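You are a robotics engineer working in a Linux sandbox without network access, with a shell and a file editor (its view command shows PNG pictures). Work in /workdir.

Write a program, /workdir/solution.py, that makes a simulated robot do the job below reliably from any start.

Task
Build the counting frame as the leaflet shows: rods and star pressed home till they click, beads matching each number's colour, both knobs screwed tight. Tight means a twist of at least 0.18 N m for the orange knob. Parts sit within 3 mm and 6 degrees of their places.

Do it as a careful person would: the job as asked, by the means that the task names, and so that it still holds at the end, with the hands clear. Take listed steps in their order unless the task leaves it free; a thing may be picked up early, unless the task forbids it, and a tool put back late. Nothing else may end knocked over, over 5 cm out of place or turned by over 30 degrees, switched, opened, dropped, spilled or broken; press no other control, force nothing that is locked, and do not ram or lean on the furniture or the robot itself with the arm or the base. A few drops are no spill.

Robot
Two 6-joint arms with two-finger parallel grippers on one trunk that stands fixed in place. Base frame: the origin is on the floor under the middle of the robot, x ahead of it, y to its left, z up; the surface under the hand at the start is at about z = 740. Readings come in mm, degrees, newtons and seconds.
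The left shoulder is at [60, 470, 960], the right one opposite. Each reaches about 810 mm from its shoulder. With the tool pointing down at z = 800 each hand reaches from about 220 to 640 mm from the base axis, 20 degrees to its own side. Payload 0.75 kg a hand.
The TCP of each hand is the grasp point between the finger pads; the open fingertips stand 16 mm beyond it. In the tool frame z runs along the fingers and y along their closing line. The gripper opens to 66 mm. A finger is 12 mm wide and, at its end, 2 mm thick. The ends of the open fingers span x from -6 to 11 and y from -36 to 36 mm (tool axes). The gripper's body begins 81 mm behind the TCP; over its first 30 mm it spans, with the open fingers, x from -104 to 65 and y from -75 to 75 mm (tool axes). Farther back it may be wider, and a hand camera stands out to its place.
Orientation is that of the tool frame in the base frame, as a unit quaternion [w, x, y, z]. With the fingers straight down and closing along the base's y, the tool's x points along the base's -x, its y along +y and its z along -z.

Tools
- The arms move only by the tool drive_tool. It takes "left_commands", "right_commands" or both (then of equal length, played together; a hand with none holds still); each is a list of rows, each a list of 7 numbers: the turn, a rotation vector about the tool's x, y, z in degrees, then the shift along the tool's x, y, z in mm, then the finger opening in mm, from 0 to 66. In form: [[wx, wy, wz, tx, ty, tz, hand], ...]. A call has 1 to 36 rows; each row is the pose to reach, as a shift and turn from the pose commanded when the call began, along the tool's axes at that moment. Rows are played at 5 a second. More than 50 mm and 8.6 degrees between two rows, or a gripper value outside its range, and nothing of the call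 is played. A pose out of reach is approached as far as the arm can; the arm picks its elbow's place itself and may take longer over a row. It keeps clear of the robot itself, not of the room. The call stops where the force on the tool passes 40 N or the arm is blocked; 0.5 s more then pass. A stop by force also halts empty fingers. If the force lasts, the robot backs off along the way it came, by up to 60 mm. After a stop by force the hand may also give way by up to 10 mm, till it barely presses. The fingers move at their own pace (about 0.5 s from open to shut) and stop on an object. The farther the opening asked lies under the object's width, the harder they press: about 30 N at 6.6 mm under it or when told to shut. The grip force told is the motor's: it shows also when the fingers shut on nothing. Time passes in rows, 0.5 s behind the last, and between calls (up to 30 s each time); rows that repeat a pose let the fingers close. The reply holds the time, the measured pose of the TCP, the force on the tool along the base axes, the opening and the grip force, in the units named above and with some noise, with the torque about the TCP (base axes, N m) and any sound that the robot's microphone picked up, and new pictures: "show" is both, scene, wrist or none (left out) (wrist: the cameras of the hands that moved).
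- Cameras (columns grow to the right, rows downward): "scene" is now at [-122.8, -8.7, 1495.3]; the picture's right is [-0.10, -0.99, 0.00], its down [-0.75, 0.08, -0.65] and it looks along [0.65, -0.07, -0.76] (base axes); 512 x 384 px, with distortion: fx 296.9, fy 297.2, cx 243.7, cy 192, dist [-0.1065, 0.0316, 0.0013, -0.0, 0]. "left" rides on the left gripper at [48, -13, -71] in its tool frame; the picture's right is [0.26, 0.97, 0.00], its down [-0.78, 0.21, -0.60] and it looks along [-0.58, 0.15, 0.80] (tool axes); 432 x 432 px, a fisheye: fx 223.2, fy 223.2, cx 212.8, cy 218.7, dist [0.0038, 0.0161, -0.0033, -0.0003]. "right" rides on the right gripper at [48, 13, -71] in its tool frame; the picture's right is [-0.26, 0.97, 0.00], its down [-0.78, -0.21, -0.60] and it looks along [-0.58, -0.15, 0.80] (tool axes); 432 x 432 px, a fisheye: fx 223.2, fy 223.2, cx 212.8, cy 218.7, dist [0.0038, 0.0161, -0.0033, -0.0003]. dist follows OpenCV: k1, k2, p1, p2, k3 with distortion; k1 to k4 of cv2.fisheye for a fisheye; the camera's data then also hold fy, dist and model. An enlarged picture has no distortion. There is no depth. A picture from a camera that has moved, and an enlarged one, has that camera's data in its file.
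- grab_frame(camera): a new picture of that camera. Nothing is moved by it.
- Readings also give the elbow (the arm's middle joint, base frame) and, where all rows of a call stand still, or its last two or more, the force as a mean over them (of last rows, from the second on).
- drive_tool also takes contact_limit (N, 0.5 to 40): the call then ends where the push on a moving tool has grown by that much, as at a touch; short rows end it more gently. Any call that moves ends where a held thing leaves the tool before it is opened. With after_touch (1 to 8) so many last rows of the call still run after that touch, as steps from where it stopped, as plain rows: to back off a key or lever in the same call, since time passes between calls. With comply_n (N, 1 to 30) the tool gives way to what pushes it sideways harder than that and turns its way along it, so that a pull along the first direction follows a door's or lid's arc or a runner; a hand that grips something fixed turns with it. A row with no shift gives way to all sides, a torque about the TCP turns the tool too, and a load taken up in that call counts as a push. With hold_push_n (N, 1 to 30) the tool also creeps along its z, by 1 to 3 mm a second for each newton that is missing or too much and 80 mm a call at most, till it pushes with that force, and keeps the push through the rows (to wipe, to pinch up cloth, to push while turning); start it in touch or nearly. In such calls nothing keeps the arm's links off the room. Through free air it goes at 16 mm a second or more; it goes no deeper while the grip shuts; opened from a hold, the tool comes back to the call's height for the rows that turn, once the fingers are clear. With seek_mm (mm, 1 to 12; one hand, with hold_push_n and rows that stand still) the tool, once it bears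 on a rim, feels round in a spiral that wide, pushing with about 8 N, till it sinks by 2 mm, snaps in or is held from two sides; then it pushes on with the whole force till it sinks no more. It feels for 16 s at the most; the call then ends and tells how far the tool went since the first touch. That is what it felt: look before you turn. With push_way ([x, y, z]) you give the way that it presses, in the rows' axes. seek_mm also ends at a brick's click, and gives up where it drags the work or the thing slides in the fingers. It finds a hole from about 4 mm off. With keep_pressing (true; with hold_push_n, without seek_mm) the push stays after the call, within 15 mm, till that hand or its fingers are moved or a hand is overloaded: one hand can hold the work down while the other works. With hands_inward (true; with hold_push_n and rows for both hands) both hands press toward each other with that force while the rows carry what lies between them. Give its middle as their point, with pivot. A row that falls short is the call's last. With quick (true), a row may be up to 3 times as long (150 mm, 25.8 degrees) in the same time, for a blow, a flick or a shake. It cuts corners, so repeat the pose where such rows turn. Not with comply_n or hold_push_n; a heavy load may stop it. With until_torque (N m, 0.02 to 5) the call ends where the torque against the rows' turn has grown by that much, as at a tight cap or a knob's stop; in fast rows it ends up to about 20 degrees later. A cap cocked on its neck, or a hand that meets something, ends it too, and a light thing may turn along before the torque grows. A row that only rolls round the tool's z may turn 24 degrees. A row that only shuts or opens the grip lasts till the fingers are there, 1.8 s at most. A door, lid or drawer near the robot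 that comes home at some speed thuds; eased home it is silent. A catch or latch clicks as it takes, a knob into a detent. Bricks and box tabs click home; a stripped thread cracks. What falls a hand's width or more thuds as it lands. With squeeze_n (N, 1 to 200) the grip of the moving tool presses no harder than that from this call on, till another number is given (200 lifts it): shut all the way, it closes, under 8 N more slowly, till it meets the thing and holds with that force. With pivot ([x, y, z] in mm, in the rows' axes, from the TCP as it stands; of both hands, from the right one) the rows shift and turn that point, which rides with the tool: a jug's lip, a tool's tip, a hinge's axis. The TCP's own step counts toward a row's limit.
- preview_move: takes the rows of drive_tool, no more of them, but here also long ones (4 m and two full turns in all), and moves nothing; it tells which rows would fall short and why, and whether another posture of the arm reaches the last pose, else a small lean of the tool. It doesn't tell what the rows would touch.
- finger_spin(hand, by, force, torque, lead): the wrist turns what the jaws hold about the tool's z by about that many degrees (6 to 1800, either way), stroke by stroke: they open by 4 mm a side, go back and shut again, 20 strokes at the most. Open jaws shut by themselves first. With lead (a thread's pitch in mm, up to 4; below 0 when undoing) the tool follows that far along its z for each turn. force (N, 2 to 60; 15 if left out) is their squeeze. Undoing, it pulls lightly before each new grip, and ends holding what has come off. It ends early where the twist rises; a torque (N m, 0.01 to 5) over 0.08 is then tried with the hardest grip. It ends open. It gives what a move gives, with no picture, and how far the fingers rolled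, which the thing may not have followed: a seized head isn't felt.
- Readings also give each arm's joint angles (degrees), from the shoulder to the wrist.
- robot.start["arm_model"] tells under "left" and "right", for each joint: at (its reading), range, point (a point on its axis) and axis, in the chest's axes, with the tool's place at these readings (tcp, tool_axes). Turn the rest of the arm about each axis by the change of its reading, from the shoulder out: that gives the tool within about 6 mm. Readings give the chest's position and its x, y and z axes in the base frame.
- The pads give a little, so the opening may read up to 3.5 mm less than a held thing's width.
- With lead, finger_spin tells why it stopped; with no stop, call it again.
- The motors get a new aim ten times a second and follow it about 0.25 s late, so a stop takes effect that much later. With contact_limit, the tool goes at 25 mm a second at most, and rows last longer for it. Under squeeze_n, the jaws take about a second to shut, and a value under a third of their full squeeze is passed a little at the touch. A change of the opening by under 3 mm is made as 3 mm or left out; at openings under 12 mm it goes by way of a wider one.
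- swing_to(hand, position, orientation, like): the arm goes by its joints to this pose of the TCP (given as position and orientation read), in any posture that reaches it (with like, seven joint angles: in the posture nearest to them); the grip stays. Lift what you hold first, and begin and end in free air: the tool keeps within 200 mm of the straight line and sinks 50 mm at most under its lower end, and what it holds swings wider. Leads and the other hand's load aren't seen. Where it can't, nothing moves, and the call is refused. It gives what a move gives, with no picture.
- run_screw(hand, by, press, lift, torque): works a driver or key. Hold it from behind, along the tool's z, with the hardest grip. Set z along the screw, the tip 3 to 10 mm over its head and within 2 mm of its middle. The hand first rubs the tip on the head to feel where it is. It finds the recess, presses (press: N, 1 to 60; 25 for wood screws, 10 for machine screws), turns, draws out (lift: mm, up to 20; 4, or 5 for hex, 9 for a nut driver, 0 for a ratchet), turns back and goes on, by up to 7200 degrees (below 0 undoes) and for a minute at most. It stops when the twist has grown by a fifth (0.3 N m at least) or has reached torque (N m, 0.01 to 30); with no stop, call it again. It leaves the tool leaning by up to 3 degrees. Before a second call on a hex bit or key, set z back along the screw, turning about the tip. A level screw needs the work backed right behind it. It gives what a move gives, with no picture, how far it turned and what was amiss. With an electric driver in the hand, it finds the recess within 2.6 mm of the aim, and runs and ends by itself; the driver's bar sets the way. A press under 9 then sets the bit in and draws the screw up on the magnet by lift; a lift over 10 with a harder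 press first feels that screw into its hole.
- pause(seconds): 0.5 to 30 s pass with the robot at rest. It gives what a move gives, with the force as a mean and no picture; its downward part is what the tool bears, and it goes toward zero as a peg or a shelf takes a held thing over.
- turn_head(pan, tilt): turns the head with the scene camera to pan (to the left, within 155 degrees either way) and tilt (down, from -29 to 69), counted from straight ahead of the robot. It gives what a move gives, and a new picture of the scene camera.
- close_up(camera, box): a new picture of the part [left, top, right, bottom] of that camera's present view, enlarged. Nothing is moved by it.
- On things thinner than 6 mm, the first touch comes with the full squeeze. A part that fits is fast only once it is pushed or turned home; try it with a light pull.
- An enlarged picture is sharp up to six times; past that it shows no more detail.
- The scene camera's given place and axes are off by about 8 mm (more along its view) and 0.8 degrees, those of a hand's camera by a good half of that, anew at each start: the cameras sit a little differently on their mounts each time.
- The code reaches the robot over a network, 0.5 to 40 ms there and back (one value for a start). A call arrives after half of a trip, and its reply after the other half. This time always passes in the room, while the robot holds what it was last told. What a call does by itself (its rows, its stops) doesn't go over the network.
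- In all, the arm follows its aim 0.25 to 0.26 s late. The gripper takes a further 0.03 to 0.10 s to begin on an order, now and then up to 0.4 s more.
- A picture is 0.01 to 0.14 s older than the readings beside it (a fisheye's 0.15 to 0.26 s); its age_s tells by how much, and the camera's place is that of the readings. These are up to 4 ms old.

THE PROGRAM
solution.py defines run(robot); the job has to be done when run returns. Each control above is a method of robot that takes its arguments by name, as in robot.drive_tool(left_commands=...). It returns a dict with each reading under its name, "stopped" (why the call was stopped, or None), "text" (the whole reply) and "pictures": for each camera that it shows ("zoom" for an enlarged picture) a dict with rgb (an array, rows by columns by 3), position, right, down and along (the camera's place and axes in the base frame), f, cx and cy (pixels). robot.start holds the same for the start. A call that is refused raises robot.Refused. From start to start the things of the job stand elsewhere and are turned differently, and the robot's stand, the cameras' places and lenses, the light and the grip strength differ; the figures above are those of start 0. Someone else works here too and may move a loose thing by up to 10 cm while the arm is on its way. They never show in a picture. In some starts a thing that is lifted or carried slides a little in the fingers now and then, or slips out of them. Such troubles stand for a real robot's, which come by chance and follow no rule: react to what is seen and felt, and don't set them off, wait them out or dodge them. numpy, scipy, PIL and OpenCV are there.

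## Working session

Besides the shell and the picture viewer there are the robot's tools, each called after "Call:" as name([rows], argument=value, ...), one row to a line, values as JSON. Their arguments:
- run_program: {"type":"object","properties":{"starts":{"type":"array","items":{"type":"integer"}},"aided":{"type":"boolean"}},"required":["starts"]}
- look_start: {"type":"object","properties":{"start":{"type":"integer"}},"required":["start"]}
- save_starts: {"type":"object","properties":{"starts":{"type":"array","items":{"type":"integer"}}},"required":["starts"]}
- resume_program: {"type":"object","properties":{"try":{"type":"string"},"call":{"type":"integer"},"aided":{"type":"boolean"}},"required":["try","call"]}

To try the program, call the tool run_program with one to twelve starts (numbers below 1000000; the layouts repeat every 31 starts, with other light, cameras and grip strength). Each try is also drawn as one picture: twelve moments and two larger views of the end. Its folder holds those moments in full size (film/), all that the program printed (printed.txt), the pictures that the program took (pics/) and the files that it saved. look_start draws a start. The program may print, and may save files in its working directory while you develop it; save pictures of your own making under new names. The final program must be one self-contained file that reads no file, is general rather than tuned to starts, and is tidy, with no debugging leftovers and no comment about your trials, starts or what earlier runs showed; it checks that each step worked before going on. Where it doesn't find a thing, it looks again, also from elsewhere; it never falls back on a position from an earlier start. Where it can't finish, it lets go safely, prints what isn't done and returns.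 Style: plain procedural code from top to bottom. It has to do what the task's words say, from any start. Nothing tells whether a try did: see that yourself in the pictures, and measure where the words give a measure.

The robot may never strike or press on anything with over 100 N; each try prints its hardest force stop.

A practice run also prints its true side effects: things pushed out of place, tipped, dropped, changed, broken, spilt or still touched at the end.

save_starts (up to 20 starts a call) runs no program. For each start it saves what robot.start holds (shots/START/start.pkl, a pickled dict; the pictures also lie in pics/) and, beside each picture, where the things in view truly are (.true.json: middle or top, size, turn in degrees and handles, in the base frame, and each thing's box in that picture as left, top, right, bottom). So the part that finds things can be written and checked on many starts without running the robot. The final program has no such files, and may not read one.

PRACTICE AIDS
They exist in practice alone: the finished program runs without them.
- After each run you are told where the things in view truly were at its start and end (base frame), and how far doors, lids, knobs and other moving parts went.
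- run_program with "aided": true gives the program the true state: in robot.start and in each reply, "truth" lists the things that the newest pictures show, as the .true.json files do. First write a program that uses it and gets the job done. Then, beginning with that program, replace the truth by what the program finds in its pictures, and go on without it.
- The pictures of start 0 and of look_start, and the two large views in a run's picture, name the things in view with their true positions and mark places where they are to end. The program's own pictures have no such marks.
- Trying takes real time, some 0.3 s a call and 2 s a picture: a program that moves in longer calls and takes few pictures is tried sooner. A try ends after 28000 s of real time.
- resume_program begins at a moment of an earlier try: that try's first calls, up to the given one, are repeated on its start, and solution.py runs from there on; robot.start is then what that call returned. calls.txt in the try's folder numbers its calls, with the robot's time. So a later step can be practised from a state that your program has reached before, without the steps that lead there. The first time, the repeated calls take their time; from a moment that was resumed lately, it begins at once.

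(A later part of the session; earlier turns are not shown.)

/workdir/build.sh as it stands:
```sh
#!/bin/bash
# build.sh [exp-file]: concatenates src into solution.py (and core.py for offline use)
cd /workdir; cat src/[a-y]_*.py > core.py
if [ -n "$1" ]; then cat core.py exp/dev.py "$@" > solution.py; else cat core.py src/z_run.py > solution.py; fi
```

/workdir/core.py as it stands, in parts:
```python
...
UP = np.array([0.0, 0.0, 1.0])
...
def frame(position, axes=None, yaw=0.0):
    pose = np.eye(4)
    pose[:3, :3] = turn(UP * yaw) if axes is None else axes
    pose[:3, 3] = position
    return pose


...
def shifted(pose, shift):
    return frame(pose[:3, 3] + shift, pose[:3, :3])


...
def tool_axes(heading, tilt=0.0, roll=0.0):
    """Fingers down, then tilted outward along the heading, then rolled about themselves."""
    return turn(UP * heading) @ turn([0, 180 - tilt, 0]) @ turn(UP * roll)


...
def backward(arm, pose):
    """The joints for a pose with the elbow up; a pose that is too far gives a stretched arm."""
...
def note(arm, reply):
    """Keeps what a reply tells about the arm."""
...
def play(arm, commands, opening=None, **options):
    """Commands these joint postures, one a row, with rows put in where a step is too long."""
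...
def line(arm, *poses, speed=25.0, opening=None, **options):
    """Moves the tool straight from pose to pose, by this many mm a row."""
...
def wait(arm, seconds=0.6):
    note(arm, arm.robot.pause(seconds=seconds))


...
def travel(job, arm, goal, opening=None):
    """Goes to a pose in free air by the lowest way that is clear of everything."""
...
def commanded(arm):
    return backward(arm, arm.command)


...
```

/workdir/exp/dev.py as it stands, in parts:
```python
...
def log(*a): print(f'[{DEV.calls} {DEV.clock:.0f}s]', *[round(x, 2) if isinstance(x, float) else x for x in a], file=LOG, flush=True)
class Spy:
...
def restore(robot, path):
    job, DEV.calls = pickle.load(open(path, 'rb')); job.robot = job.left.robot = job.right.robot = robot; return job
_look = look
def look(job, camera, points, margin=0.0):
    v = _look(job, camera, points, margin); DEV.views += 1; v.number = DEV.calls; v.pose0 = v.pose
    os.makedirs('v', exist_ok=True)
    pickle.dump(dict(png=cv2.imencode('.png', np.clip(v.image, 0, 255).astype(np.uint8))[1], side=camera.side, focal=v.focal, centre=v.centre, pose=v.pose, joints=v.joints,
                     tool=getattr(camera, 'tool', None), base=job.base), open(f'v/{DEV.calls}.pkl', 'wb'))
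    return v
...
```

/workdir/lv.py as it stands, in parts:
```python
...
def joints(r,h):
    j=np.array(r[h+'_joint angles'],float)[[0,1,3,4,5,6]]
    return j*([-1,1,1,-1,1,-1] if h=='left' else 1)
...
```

View /workdir/view/a.png

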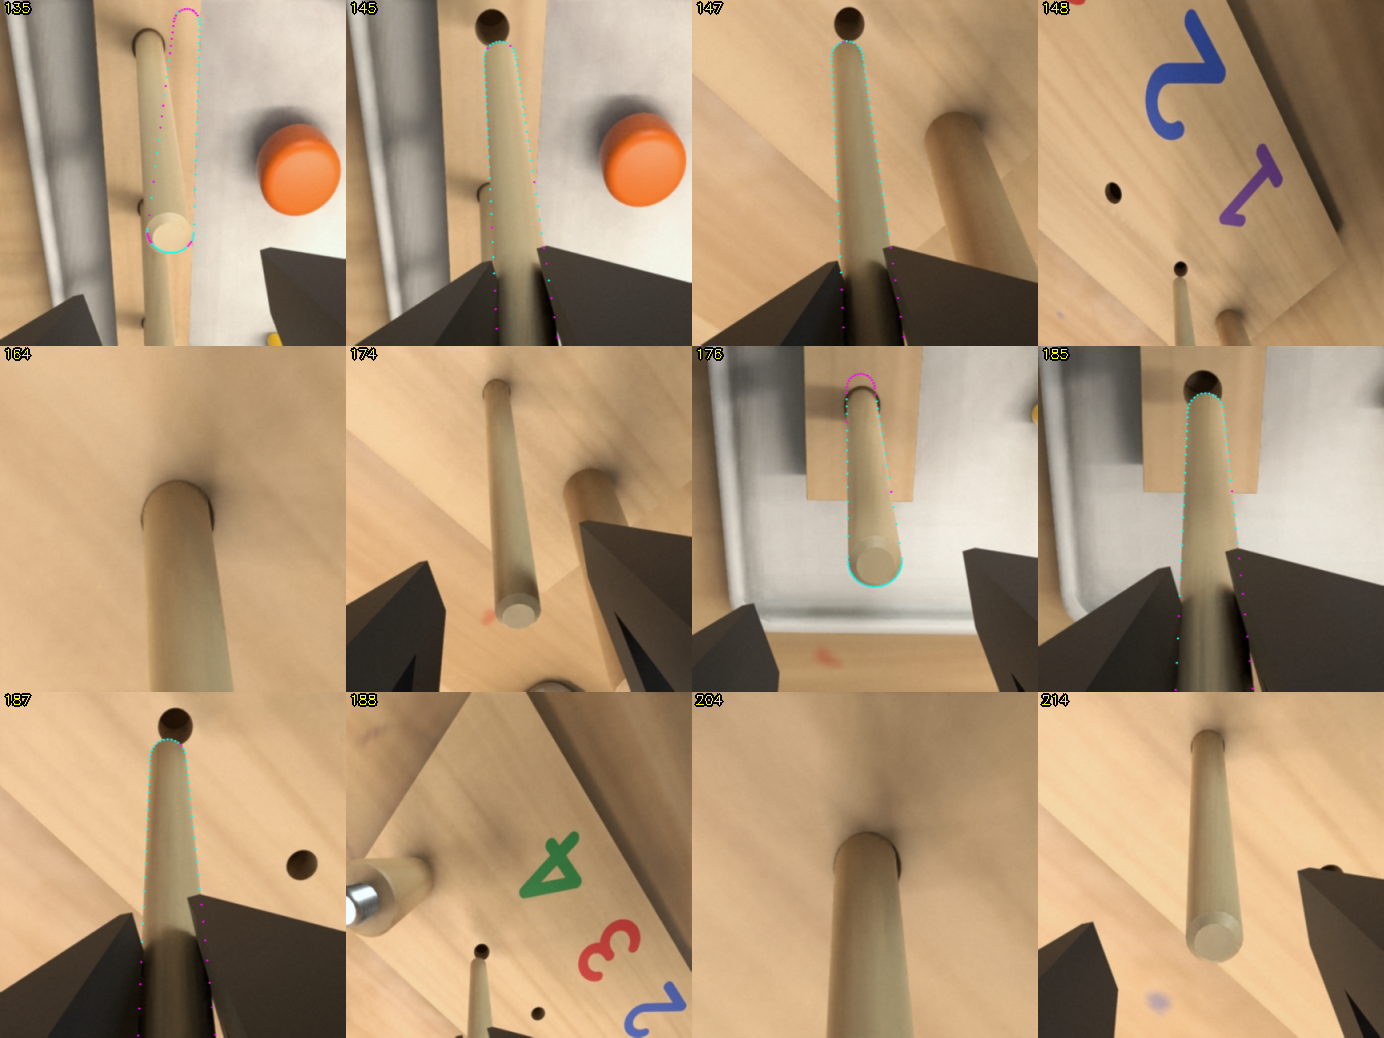

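```bash
cd /workdir
sed -n '177,184p' runs/021_start0/calls.txt | cut -c1-260; cat > exp/e8.py <<'E'
def run(robot):
    robot = Spy(robot); job = restore(robot, '/workdir/runs/020_start0/ck_A2.pkl'); arm = job.right
    def rep(tag):
        p = np.array(arm.reply['right_position']); j = arm.joints.copy(); look(job, arm, [arm.tool[:3, 3] - UP * 100], 10)
        log(tag, 'cmd-q0', commanded(arm) - q0, 'q-q0', arm.joints - q0, 'reply', j - q0, 'p', p - p0)
    try:
        P = frame([620, -384, 920], tool_axes(8, 0)); travel(job, arm, shifted(P, UP * 40)); line(arm, P, speed=12); look(job, arm, [arm.tool[:3, 3] - UP * 100], 10)
        q0 = arm.joints.copy(); p0 = np.array(arm.reply['right_position']); rep('start')
        for k in range(3): play(arm, [commanded(arm)] * 3); rep('null')
        for j in (4, 3, 0):
            for d in (.1, .1, .1, .1, .1, .1, -.1, -.1, -.1, -.1, -.1, -.1, -.1, -.1):
                play(arm, [commanded(arm) + np.eye(6)[j] * d] * 3); rep(f'j{j} {d}')
    except Exception: log(traceback.format_exc())
E
./build.sh exp/e8.py
```

```text
177 240.9 s drive_tool
178 242.0 s drive_tool
179 243.1 s drive_tool
180 244.4 s drive_tool
181 245.6 s drive_tool
182 246.7 s drive_tool
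183 247.8 s drive_tool
184 249.8 s drive_tool
```

Call:
resume_program(try="020_start0", call=133)

```text
start 0: the program ran to its end; ended at 243 s after 94 calls; force stops 0; side effects: none; picture: runs/022_start0/film.png
truly, at the start (base frame, mm): counting frame base middle [506.0, 61.0, 813.0], turned -25.0 degrees; purple bead middle [570.0, 311.0, 754.0], turned -87.0 degrees; blue bead middle [434.0, 369.0, 754.0], turned -87.0 degrees; blue bead middle [634.0, 348.0, 754.0], turned -87.0 degrees; red bead middle [502.0, 340.0, 754.0], turned -87.0 degrees; red bead middle [638.0, 282.0, 754.0], turned -87.0 degrees; red bead middle [498.0, 406.0, 754.0], turned -87.0 degrees; green bead middle [438.0, 304.0, 754.0], turned -87.0 degrees; green bead middle [630.0, 414.0, 754.0], turned -87.0 degrees; green bead middle [506.0, 275.0, 754.0], turned -87.0 degrees; green bead middle [566.0, 377.0, 754.0], turned -87.0 degrees; top rail middle [524.0, -163.0, 761.0], turned -17.0 degrees; bead rod middle [476.0, -383.0, 812.0], turned -90.0 degrees; bead rod middle [526.0, -383.0, 812.0], turned -90.0 degrees; bead rod middle [576.0, -383.0, 812.0], turned -90.0 degrees; bead rod middle [626.0, -384.0, 812.0], turned -90.0 degrees
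truly, at the end (base frame, mm): counting frame base middle [284.0, 4.0, 813.0], turned -90.0 degrees; purple bead middle [570.0, 311.0, 754.0], turned -87.0 degrees; blue bead middle [434.0, 369.0, 754.0], turned -87.0 degrees; blue bead middle [634.0, 348.0, 754.0], turned -87.0 degrees; red bead middle [502.0, 340.0, 754.0], turned -87.0 degrees; red bead middle [638.0, 282.0, 754.0], turned -87.0 degrees; red bead middle [498.0, 406.0, 754.0], turned -87.0 degrees; green bead middle [438.0, 304.0, 754.0], turned -87.0 degrees; green bead middle [630.0, 414.0, 754.0], turned -87.0 degrees; green bead middle [506.0, 275.0, 754.0], turned -87.0 degrees; green bead middle [566.0, 377.0, 754.0], turned -87.0 degrees; top rail middle [524.0, -163.0, 761.0], turned -17.0 degrees; bead rod middle [476.0, -383.0, 812.0], turned -90.0 degrees; bead rod middle [526.0, -383.0, 812.0], turned -90.0 degrees; bead rod middle [576.0, -383.0, 812.0], turned -90.0 degrees; bead rod middle [626.0, -384.0, 812.0], turned -90.0 degrees
```

```bash
cd /workdir; R=$(ls runs | tail -1); sed 's/^\[[^]]*\] //; s/  */ /g; s/reply \[[^]]*\]//' runs/$R/log.txt
```

```text
start cmd-q0 [ 0.02 -1.88 -0.38 0.05 -0.05 0.01] q-q0 [-0. 0. -0. 0. 0. -0.]  p [0. 0. 0.]
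null cmd-q0 [ 0.02 -1.88 -0.38 0.05 -0.05 0.01] q-q0 [-0. -0.02 0.04 0. -0.04 0.01]  p [-0.1 0. -0.1]
null cmd-q0 [ 0.02 -1.88 -0.38 0.05 -0.05 0.01] q-q0 [-0.01 -0.05 0.05 0.01 -0.05 -0. ]  p [ 0. -0.1 0.1]
null cmd-q0 [ 0.02 -1.88 -0.38 0.05 -0.05 0.01] q-q0 [-0.01 -0.08 0.06 0.01 -0.06 0. ]  p [ 0. -0.1 0.3]
j4 0.1 cmd-q0 [ 0.02 -1.88 -0.38 0.05 0.05 0.01] q-q0 [-0.03 -0.1 0.09 0.02 -0.09 -0.01]  p [ 0.1 -0.2 0.5]
j4 0.1 cmd-q0 [ 0.02 -1.88 -0.38 0.05 0.15 0.01] q-q0 [-0.03 -0.11 0.22 0.02 -0.07 -0.01]  p [-0.4 -0.3 -0.2]
j4 0.1 cmd-q0 [ 0.02 -1.88 -0.38 0.05 0.25 0.01] q-q0 [-0.03 -0.14 0.22 0.03 -0.08 -0. ]  p [-0.3 -0.3 0.1]
j4 0.1 cmd-q0 [ 0.02 -1.88 -0.38 0.05 0.35 0.01] q-q0 [-0.05 -0.09 0.12 0.03 -0.01 -0.01]  p [-0.3 -0.3 0.2]
j4 0.1 cmd-q0 [ 0.02 -1.88 -0.38 0.05 0.45 0.01] q-q0 [-0.05 -0.12 0.18 0.04 -0.03 -0.01]  p [-0.4 -0.4 0.2]
j4 0.1 cmd-q0 [ 0.02 -1.88 -0.38 0.05 0.55 0.01] q-q0 [-0.06 -0.12 0.18 0.04 -0.02 -0.01]  p [-0.4 -0.4 0.2]
j4 -0.1 cmd-q0 [ 0.02 -1.88 -0.38 0.05 0.45 0.01] q-q0 [-0.06 -0.16 0.25 0.05 -0.05 -0.01]  p [-0.5 -0.5 0.2]
j4 -0.1 cmd-q0 [ 0.02 -1.88 -0.38 0.05 0.35 0.01] q-q0 [-0.06 -0.15 0.22 0.05 -0.03 -0. ]  p [-0.5 -0.5 0.3]
j4 -0.1 cmd-q0 [ 0.02 -1.88 -0.38 0.05 0.25 0.01] q-q0 [-0.06 -0.17 0.23 0.07 -0.03 0.01]  p [-0.6 -0.7 0.4]
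j4 -0.1 cmd-q0 [ 0.02 -1.88 -0.38 0.05 0.15 0.01] q-q0 [-0.07 -0.26 0.17 0.05 0. -0.01]  p [-0.4 -0.5 1.4]
j4 -0.1 cmd-q0 [ 0.02 -1.88 -0.38 0.05 0.05 0.01] q-q0 [-0.06 -0.25 0.09 0.05 0.03 0. ]  p [-0.2 -0.5 1.7]
j4 -0.1 cmd-q0 [ 0.02 -1.88 -0.38 0.05 -0.05 0.01] q-q0 [-0.09 -0.25 -0.18 0.08 0.25 -0.02]  p [-0.1 -0.5 3.5]
j4 -0.1 cmd-q0 [ 0.02 -1.88 -0.38 0.05 -0.15 0.01] q-q0 [-0.09 -0.24 -0.26 0.08 0.28 -0.02]  p [ 0.1 -0.6 3.8]
j4 -0.1 cmd-q0 [ 0.02 -1.88 -0.38 0.05 -0.25 0.01] q-q0 [-0.07 -0.15 0.45 0.06 -0.63 0.01]  p [ 0.9 -0.5 -0.7]
j3 0.1 cmd-q0 [ 0.02 -1.88 -0.38 0.15 -0.25 0.01] q-q0 [-0.08 -0.18 0.52 0.06 -0.65 0. ]  p [ 0.7 -0.5 -0.9]
j3 0.1 cmd-q0 [ 0.02 -1.88 -0.38 0.25 -0.25 0.01] q-q0 [-0.08 -0.2 0.54 0.06 -0.68 0. ]  p [ 0.7 -0.5 -0.7]
j3 0.1 cmd-q0 [ 0.02 -1.88 -0.38 0.35 -0.25 0.01] q-q0 [-0.08 -0.21 0.53 0.06 -0.67 -0. ]  p [ 0.7 -0.5 -0.5]
j3 0.1 cmd-q0 [ 0.02 -1.88 -0.38 0.45 -0.25 0.01] q-q0 [-0.07 -0.22 0.52 0.06 -0.67 0.01]  p [ 0.7 -0.4 -0.4]
j3 0.1 cmd-q0 [ 0.02 -1.88 -0.38 0.55 -0.25 0.01] q-q0 [-0.08 -0.3 -0.09 0.55 -0.2 -0.01]  p [0.8 1.3 3.4]
j3 0.1 cmd-q0 [ 0.02 -1.88 -0.38 0.65 -0.25 0.01] q-q0 [-0.1 -0.28 0. 0.56 -0.27 -0.03]  p [0.9 1.3 2.7]
j3 -0.1 cmd-q0 [ 0.02 -1.88 -0.38 0.55 -0.25 0.01] q-q0 [-0.1 -0.27 0.01 0.56 -0.27 -0.02]  p [0.8 1.2 2.7]
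j3 -0.1 cmd-q0 [ 0.02 -1.88 -0.38 0.45 -0.25 0.01] q-q0 [-0.1 -0.3 0.07 0.55 -0.29 -0.02]  p [0.8 1.2 2.6]
j3 -0.1 cmd-q0 [ 0.02 -1.88 -0.38 0.35 -0.25 0.01] q-q0 [-0.1 -0.39 0.23 0.56 -0.36 -0.03]  p [0.6 1.2 2.6]
j3 -0.1 cmd-q0 [ 0.02 -1.88 -0.38 0.25 -0.25 0.01] q-q0 [-0.09 -0.43 0.15 0.35 -0.32 -0.02]  p [0.8 0.5 3.5]
j3 -0.1 cmd-q0 [ 0.02 -1.88 -0.38 0.15 -0.25 0.01] q-q0 [-0.09 -0.41 0.06 0.34 -0.28 -0.02]  p [0.9 0.5 3.8]
j3 -0.1 cmd-q0 [ 0.02 -1.88 -0.38 0.05 -0.25 0.01] q-q0 [-0.09 -0.44 0.06 0.34 -0.29 -0.01]  p [1. 0.5 4. ]
j3 -0.1 cmd-q0 [ 0.02 -1.88 -0.38 -0.05 -0.25 0.01] q-q0 [-0.11 -0.36 -0.14 0.12 -0.17 -0.01]  p [ 1.2 -0.2 4.3]
j3 -0.1 cmd-q0 [ 0.02 -1.88 -0.38 -0.15 -0.25 0.01] q-q0 [-0.08 -0.35 0.37 0.12 -0.52 0.02]  p [ 1. -0.3 1.6]
j0 0.1 cmd-q0 [ 0.12 -1.88 -0.38 -0.15 -0.25 0.01] q-q0 [-0.08 -0.37 0.43 0.11 -0.53 0.02]  p [ 0.9 -0.4 1.5]
j0 0.1 cmd-q0 [ 0.22 -1.88 -0.38 -0.15 -0.25 0.01] q-q0 [-0.06 -0.53 0.23 -0.1 -0.29 -0.2 ]  p [ 0.7 -0.7 4.4]
j0 0.1 cmd-q0 [ 0.32 -1.88 -0.38 -0.15 -0.25 0.01] q-q0 [ 0.11 -0.49 0.1 -0.1 -0.24 -0.18]  p [0.7 0.9 4.5]
j0 0.1 cmd-q0 [ 0.42 -1.88 -0.38 -0.15 -0.25 0.01] q-q0 [ 0.16 -0.5 0.1 -0.11 -0.24 -0.17]  p [0.7 1.4 4.5]
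j0 0.1 cmd-q0 [ 0.52 -1.88 -0.38 -0.15 -0.25 0.01] q-q0 [ 0.22 -0.59 -0.26 -0.13 -0.07 -0.17]  p [1.2 2. 7.7]
j0 0.1 cmd-q0 [ 0.62 -1.88 -0.38 -0.15 -0.25 0.01] q-q0 [ 0.31 -0.57 -0.36 -0.11 0.04 -0.14]  p [0.9 3. 7.6]
j0 -0.1 cmd-q0 [ 0.52 -1.88 -0.38 -0.15 -0.25 0.01] q-q0 [ 0.31 -0.53 -0.43 -0.12 0.07 -0.15]  p [0.9 3.1 7.6]
j0 -0.1 cmd-q0 [ 0.42 -1.88 -0.38 -0.15 -0.25 0.01] q-q0 [ 0.33 -0.52 -0.45 -0.12 0.08 -0.14]  p [1. 3.1 7.6]
j0 -0.1 cmd-q0 [ 0.32 -1.88 -0.38 -0.15 -0.25 0.01] q-q0 [ 0.32 -0.51 -0.45 -0.13 0.09 -0.15]  p [1. 3. 7.5]
j0 -0.1 cmd-q0 [ 0.22 -1.88 -0.38 -0.15 -0.25 0.01] q-q0 [ 0.32 -0.46 -0.4 -0.16 0.06 -0.15]  p [0.9 2.7 6.7]
j0 -0.1 cmd-q0 [ 0.12 -1.88 -0.38 -0.15 -0.25 0.01] q-q0 [ 0.24 -0.54 -0.29 -0.15 -0.05 -0.22]  p [1. 2.2 7.2]
j0 -0.1 cmd-q0 [ 0.02 -1.88 -0.38 -0.15 -0.25 0.01] q-q0 [ 0.07 -0.55 -0.44 -0.15 0.12 -0.39]  p [1.2 0.9 7.8]
j0 -0.1 cmd-q0 [-0.08 -1.88 -0.38 -0.15 -0.25 0.01] q-q0 [-0.17 -0.43 -0.33 -0.07 0.05 -0.41]  p [ 1.4 -1.6 6.1]
j0 -0.1 cmd-q0 [-0.18 -1.88 -0.38 -0.15 -0.25 0.01] q-q0 [-0.18 -0.46 -0.25 -0.07 0.02 -0.4 ]  p [ 1.3 -1.8 5.9]
```

```bash
cd /workdir; cat > exp/e8.py <<'E'
def run(robot):
    robot = Spy(robot); job = restore(robot, '/workdir/runs/020_start0/ck_A2.pkl'); arm = job.right
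    def q(): look(job, arm, [arm.tool[:3, 3] - UP * 100], 10); return arm.joints - q0
    def row(*rows): robot.drive_tool(right_commands=[[*map(float, r), 66.0] for r in rows])
    out = {}
    try:
        P = frame([620, -384, 920], tool_axes(8, 0)); travel(job, arm, shifted(P, UP * 40)); line(arm, P, speed=12); wait(arm, 5); q0 = 0; q0 = q()
        e = np.eye(6)
        def series(name, steps, rows):
            res = []; c = 0
            for d in steps: row(*rows(d)); c += d; res.append([c, *q()])
            out[name] = np.array(res)
        series('roll', [.07] * 20 + [-.07] * 20, lambda d: [e[2] * d] * 2)
        series('rollw', [.07] * 10 + [-.07] * 10, lambda d: [e[2] * (d + 1.5), e[2] * (d - 1.5), e[2] * d, e[2] * d])
        series('y', [.3] * 14 + [-.3] * 14, lambda d: [e[4] * d] * 2)
        series('big', [3] * 4 + [-3] * 4, lambda d: [e[2] * d] * 2)
        pickle.dump(out, open('out.pkl', 'wb'))
    except Exception: log(traceback.format_exc())
E
./build.sh exp/e8.py
```

```text
(no output)
```

Call:
resume_program(try="020_start0", call=133)

```text
start 0: the program ran to its end; ended at 296 s after 196 calls; force stops 0; side effects: none; picture: runs/023_start0/film.png
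truly, at the start (base frame, mm): counting frame base middle [506.0, 61.0, 813.0], turned -25.0 degrees; purple bead middle [570.0, 311.0, 754.0], turned -87.0 degrees; blue bead middle [434.0, 369.0, 754.0], turned -87.0 degrees; blue bead middle [634.0, 348.0, 754.0], turned -87.0 degrees; red bead middle [502.0, 340.0, 754.0], turned -87.0 degrees; red bead middle [638.0, 282.0, 754.0], turned -87.0 degrees; red bead middle [498.0, 406.0, 754.0], turned -87.0 degrees; green bead middle [438.0, 304.0, 754.0], turned -87.0 degrees; green bead middle [630.0, 414.0, 754.0], turned -87.0 degrees; green bead middle [506.0, 275.0, 754.0], turned -87.0 degrees; green bead middle [566.0, 377.0, 754.0], turned -87.0 degrees; top rail middle [524.0, -163.0, 761.0], turned -17.0 degrees; bead rod middle [476.0, -383.0, 812.0], turned -90.0 degrees; bead rod middle [526.0, -383.0, 812.0], turned -90.0 degrees; bead rod middle [576.0, -383.0, 812.0], turned -90.0 degrees; bead rod middle [626.0, -384.0, 812.0], turned -90.0 degrees
truly, at the end (base frame, mm): counting frame base middle [284.0, 4.0, 813.0], turned -90.0 degrees; purple bead middle [570.0, 311.0, 754.0], turned -87.0 degrees; blue bead middle [434.0, 369.0, 754.0], turned -87.0 degrees; blue bead middle [634.0, 348.0, 754.0], turned -87.0 degrees; red bead middle [502.0, 340.0, 754.0], turned -87.0 degrees; red bead middle [638.0, 282.0, 754.0], turned -87.0 degrees; red bead middle [498.0, 406.0, 754.0], turned -87.0 degrees; green bead middle [438.0, 304.0, 754.0], turned -87.0 degrees; green bead middle [630.0, 414.0, 754.0], turned -87.0 degrees; green bead middle [506.0, 275.0, 754.0], turned -87.0 degrees; green bead middle [566.0, 377.0, 754.0], turned -87.0 degrees; top rail middle [524.0, -163.0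, 761.0], turned -17.0 degrees; bead rod middle [476.0, -383.0, 812.0], turned -90.0 degrees; bead rod middle [526.0, -383.0, 812.0], turned -90.0 degrees; bead rod middle [576.0, -383.0, 812.0], turned -90.0 degrees; bead rod middle [626.0, -384.0, 812.0], turned -90.0 degrees
```

```bash
cd /workdir; R=$(ls runs | tail -1); cat runs/$R/log.txt; python3 - <<E
import pickle,numpy as np
o=pickle.load(open('runs/$R/out.pkl','rb'))
for k,a in o.items():
    print(k)
    for n,c in zip(['c','j0','j1','j2','j3','j4','j5'],a.T):
        if n in('c','j2','j5') or (k=='y' and n in('j0','j3')): print(' ',n,' '.join(f'{x*100:.0f}' for x in c))
E
```

```text
roll
  c 7 14 21 28 35 42 49 56 63 70 77 84 91 98 105 112 119 126 133 140 133 126 119 112 105 98 91 84 77 70 63 56 49 42 35 28 21 14 7 0
  j2 -0 7 8 9 13 13 12 12 10 18 17 15 -28 -19 -18 8 25 25 18 -1 -8 -7 -16 -17 26 27 33 32 15 21 20 18 19 16 25 18 10 11 13 2
  j5 -1 -1 23 23 24 24 23 24 47 47 48 48 84 87 86 85 112 112 112 113 112 113 113 121 119 119 120 119 89 89 80 81 80 80 80 34 34 34 36 37
rollw
  c 7 14 21 28 35 42 49 56 63 70 63 56 49 42 35 28 21 14 7 0
  j2 47 60 46 51 48 49 48 35 34 64 63 51 69 56 90 78 73 79 75 77
  j5 -4 -12 14 11 18 39 27 43 53 44 55 41 20 43 41 6 16 5 -25 -21
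y
  c 30 60 90 120 150 180 210 240 270 300 330 360 390 420 390 360 330 300 270 240 210 180 150 120 90 60 30 0
  j0 -12 -12 -11 -11 -10 -10 -2 -1 0 0 10 11 12 13 12 13 14 14 14 15 14 14 14 13 14 13 12 3
  j2 84 85 84 92 89 89 90 88 86 87 77 76 83 81 50 49 47 47 47 55 54 55 51 59 72 73 80 79
  j3 8 9 9 9 9 10 9 9 10 10 9 10 10 10 10 11 11 11 11 11 11 11 11 11 11 11 11 11
  j5 -20 -21 -20 -9 -9 -10 3 3 3 3 14 14 14 14 13 14 15 15 14 15 14 15 15 15 16 16 16 6
big
  c 300 600 900 1200 900 600 300 0
  j2 104 107 91 -7 3 8 19 15
  j5 281 559 910 1199 972 643 357 52
```

```bash
cd /workdir; cat > exp/e8.py <<'E'
def run(robot):
    robot = Spy(robot); job = restore(robot, '/workdir/runs/020_start0/ck_A2.pkl'); arm = job.right
    def q(): _look(job, arm, [arm.tool[:3, 3] - UP * 100], 10); return arm.joints
    def row(*rows): robot.drive_tool(right_commands=[[*map(float, r), 66.0] for r in rows])
    out = {}
    try:
        e = np.eye(6)
        for name, axes in (('plain', tool_axes(0, 0)), ('skew', tool_axes(20, 17, 31))):
            arm.command = frame([560, -384, 960], axes); x, y, z, w = Rotation.from_matrix(axes).as_quat(); j = backward(arm, arm.command)
            note(arm, robot.swing_to(hand='right', position=[560., -384., 960.], orientation=[float(w), float(x), float(y), float(z)], like=np.insert(j, 2, 0.).tolist())); wait(arm)
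            res = []; c = 0
            for d in [.04] * 36 + [-1.4] + [.04] * 16:
                row(e[2] * (d - 1.5), e[2] * (d - .7), e[2] * d, e[2] * d); c += d; res.append([c, *(q() - backward(arm, arm.command @ frame([0, 0, 0], yaw=c)))])
            out[name] = np.array(res)
        pickle.dump(out, open('out.pkl', 'wb'))
    except Exception: log(traceback.format_exc())
E
./build.sh exp/e8.py; cat tools/plot.py | head -30
```

```text
import numpy as np, cv2
COL=[(200,0,0),(0,0,220),(0,150,0),(150,0,150),(0,140,200),(100,100,100),(0,0,0)]
def panel(series,title='',W=520,H=230,line=True):
    im=np.full((H,W,3),255,np.uint8)
    X=np.concatenate([np.asarray(s[0],float) for s in series]);Y=np.concatenate([np.asarray(s[1],float) for s in series])
    x0,x1,y0,y1=np.nanmin(X),np.nanmax(X),np.nanmin(Y),np.nanmax(Y); x1+=1e-9;y1+=1e-9
    f=lambda x,y:(int(45+(x-x0)/(x1-x0)*(W-55)),int(H-18-(y-y0)/(y1-y0)*(H-36)))
    for t in np.linspace(y0,y1,5): cv2.line(im,f(x0,t),f(x1,t),(225,225,225)); cv2.putText(im,'%.2f'%t,(1,f(x0,t)[1]+3),0,0.35,(0,0,0))
    for t in np.linspace(x0,x1,5): cv2.putText(im,'%.4g'%t,(f(t,y0)[0]-14,H-3),0,0.35,(0,0,0))
    for k,(x,y) in enumerate(series):
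        P=[f(a,b) for a,b in zip(x,y) if np.isfinite(b)]
        for p in P: cv2.circle(im,p,2,COL[k%7],-1)
        if line: cv2.polylines(im,[np.array(P)],False,COL[k%7])
    cv2.putText(im,title,(50,12),0,0.45,(0,0,0)); return im
def save(ps,f,cols=2):
    while len(ps)%cols: ps.append(np.full_like(ps[0],255))
    cv2.imwrite(f,np.vstack([np.hstack(ps[i:i+cols]) for i in range(0,len(ps),cols)]))
```

Call:
resume_program(try="020_start0", call=133)

```text
start 0: the program ran to its end; ended at 332 s after 216 calls; force stops 0; side effects: none; picture: runs/024_start0/film.png
truly, at the start (base frame, mm): counting frame base middle [506.0, 61.0, 813.0], turned -25.0 degrees; purple bead middle [570.0, 311.0, 754.0], turned -87.0 degrees; blue bead middle [434.0, 369.0, 754.0], turned -87.0 degrees; blue bead middle [634.0, 348.0, 754.0], turned -87.0 degrees; red bead middle [502.0, 340.0, 754.0], turned -87.0 degrees; red bead middle [638.0, 282.0, 754.0], turned -87.0 degrees; red bead middle [498.0, 406.0, 754.0], turned -87.0 degrees; green bead middle [438.0, 304.0, 754.0], turned -87.0 degrees; green bead middle [630.0, 414.0, 754.0], turned -87.0 degrees; green bead middle [506.0, 275.0, 754.0], turned -87.0 degrees; green bead middle [566.0, 377.0, 754.0], turned -87.0 degrees; top rail middle [524.0, -163.0, 761.0], turned -17.0 degrees; bead rod middle [476.0, -383.0, 812.0], turned -90.0 degrees; bead rod middle [526.0, -383.0, 812.0], turned -90.0 degrees; bead rod middle [576.0, -383.0, 812.0], turned -90.0 degrees; bead rod middle [626.0, -384.0, 812.0], turned -90.0 degrees
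truly, at the end (base frame, mm): counting frame base middle [284.0, 4.0, 813.0], turned -90.0 degrees; purple bead middle [570.0, 311.0, 754.0], turned -87.0 degrees; blue bead middle [434.0, 369.0, 754.0], turned -87.0 degrees; blue bead middle [634.0, 348.0, 754.0], turned -87.0 degrees; red bead middle [502.0, 340.0, 754.0], turned -87.0 degrees; red bead middle [638.0, 282.0, 754.0], turned -87.0 degrees; red bead middle [498.0, 406.0, 754.0], turned -87.0 degrees; green bead middle [438.0, 304.0, 754.0], turned -87.0 degrees; green bead middle [630.0, 414.0, 754.0], turned -87.0 degrees; green bead middle [506.0, 275.0, 754.0], turned -87.0 degrees; green bead middle [566.0, 377.0, 754.0], turned -87.0 degrees; top rail middle [524.0, -163.0, 761.0], turned -17.0 degrees; bead rod middle [476.0, -383.0, 812.0], turned -90.0 degrees; bead rod middle [526.0, -383.0, 812.0], turned -90.0 degrees; bead rod middle [576.0, -383.0, 812.0], turned -90.0 degrees; bead rod middle [626.0, -384.0, 812.0], turned -90.0 degrees
```

```bash
cd /workdir; R=$(ls runs | tail -1); cat runs/$R/log.txt; python3 - <<E
import pickle,numpy as np
o=pickle.load(open('runs/$R/out.pkl','rb'))
for k,a in o.items():
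    print(k)
    a[:,6]+=a[:,0]
    for n,c in zip(['c','j0','j1','j2','j3','j4','j5'],a.T):
        if n in('c','j2','j5','j3'): print(' ',n,' '.join(f'{x*100:.0f}' for x in c))
E
```

```text
plain
  c 4 8 12 16 20 24 28 32 36 40 44 48 52 56 60 64 68 72 76 80 84 88 92 96 100 104 108 112 116 120 124 128 132 136 140 144 4 8 12 16 20 24 28 32 36 40 44 48 52 56 60 64 68
  j2 28 30 32 31 29 22 18 23 21 12 13 15 20 19 14 10 13 16 14 12 19 38 32 38 30 31 18 12 9 27 27 26 59 60 63 62 52 55 58 58 59 35 36 32 8 19 15 11 55 59 57 55 54
  j3 -7 -11 -8 -3 4 -10 -7 -2 5 -10 -5 4 -8 -3 5 -8 -1 7 -13 -8 -3 -8 -5 -7 -4 -7 -10 -9 -4 -5 -7 -9 -11 -1 -7 -15 -6 -13 -2 -7 -14 -16 2 1 -7 -7 -9 -12 -17 -5 -14 -2 -9
  j5 -31 -14 -21 -29 -21 -2 -7 -15 -5 2 -0 -9 5 6 5 44 36 34 41 46 42 49 44 60 58 62 66 73 73 77 82 85 96 70 75 102 -68 -19 -31 -20 -5 12 -45 -12 -0 1 5 9 28 24 28 28 9
skew
  c 4 8 12 16 20 24 28 32 36 40 44 48 52 56 60 64 68 72 76 80 84 88 92 96 100 104 108 112 116 120 124 128 132 136 140 144 4 8 12 16 20 24 28 32 36 40 44 48 52 56 60 64 68
  j2 23 20 20 7 20 23 25 21 34 31 26 28 22 24 29 24 27 32 29 31 25 26 29 36 37 39 39 34 33 31 27 37 33 34 31 28 23 29 22 20 24 30 29 25 24 32 23 22 19 22 19 19 22
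  j3 -17 -10 -15 4 -19 -20 -2 -5 -24 -3 -12 -14 -18 -18 8 -5 -14 -5 -24 -21 -12 -14 -9 -10 -6 -5 -6 -11 -10 -11 -8 -10 -12 -12 -12 -12 -3 -7 -5 -12 -7 -9 -9 -11 -18 -11 -11 -4 -9 -9 -9 -11 -16
  j5 -13 -15 -3 -28 9 12 -0 -26 18 19 25 25 22 29 16 31 51 5 42 67 47 57 63 63 72 73 76 89 90 93 98 101 115 111 114 110 -68 -33 -48 -31 -18 15 -19 -10 0 37 -10 6 26 24 37 25 34
```

```bash
cd /workdir; ls; wc -l src/*.py exp/*.py; cat build.sh
```

```text
build.sh
cal.pkl
core.py
exp
lib0.py
lv.py
mot0.py
pics
runs
shots
sight.pkl
solution.py
src
start0
strokes.pkl
tools
view
vis0.py
x0.pkl
  163 src/a_geometry.py
  118 src/b_motion.py
  201 src/c_vision.py
   80 src/d_base.py
  135 src/e_calibration.py
  168 src/f_parts.py
  101 src/g_survey.py
  149 src/h_hand.py
  127 src/i_drag.py
  128 src/j_pick.py
   35 exp/dev.py
   27 exp/e1.py
   30 exp/e2.py
   16 exp/e3.py
   25 exp/e4.py
    7 exp/e5.py
   17 exp/e6.py
   26 exp/e7.py
   16 exp/e8.py
 1569 total
#!/bin/bash
# build.sh [exp-file]: concatenates src into solution.py (and core.py for offline use)
cd /workdir; cat src/[a-y]_*.py > core.py
if [ -n "$1" ]; then cat core.py exp/dev.py "$@" > solution.py; else cat core.py src/z_run.py > solution.py; fi
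```

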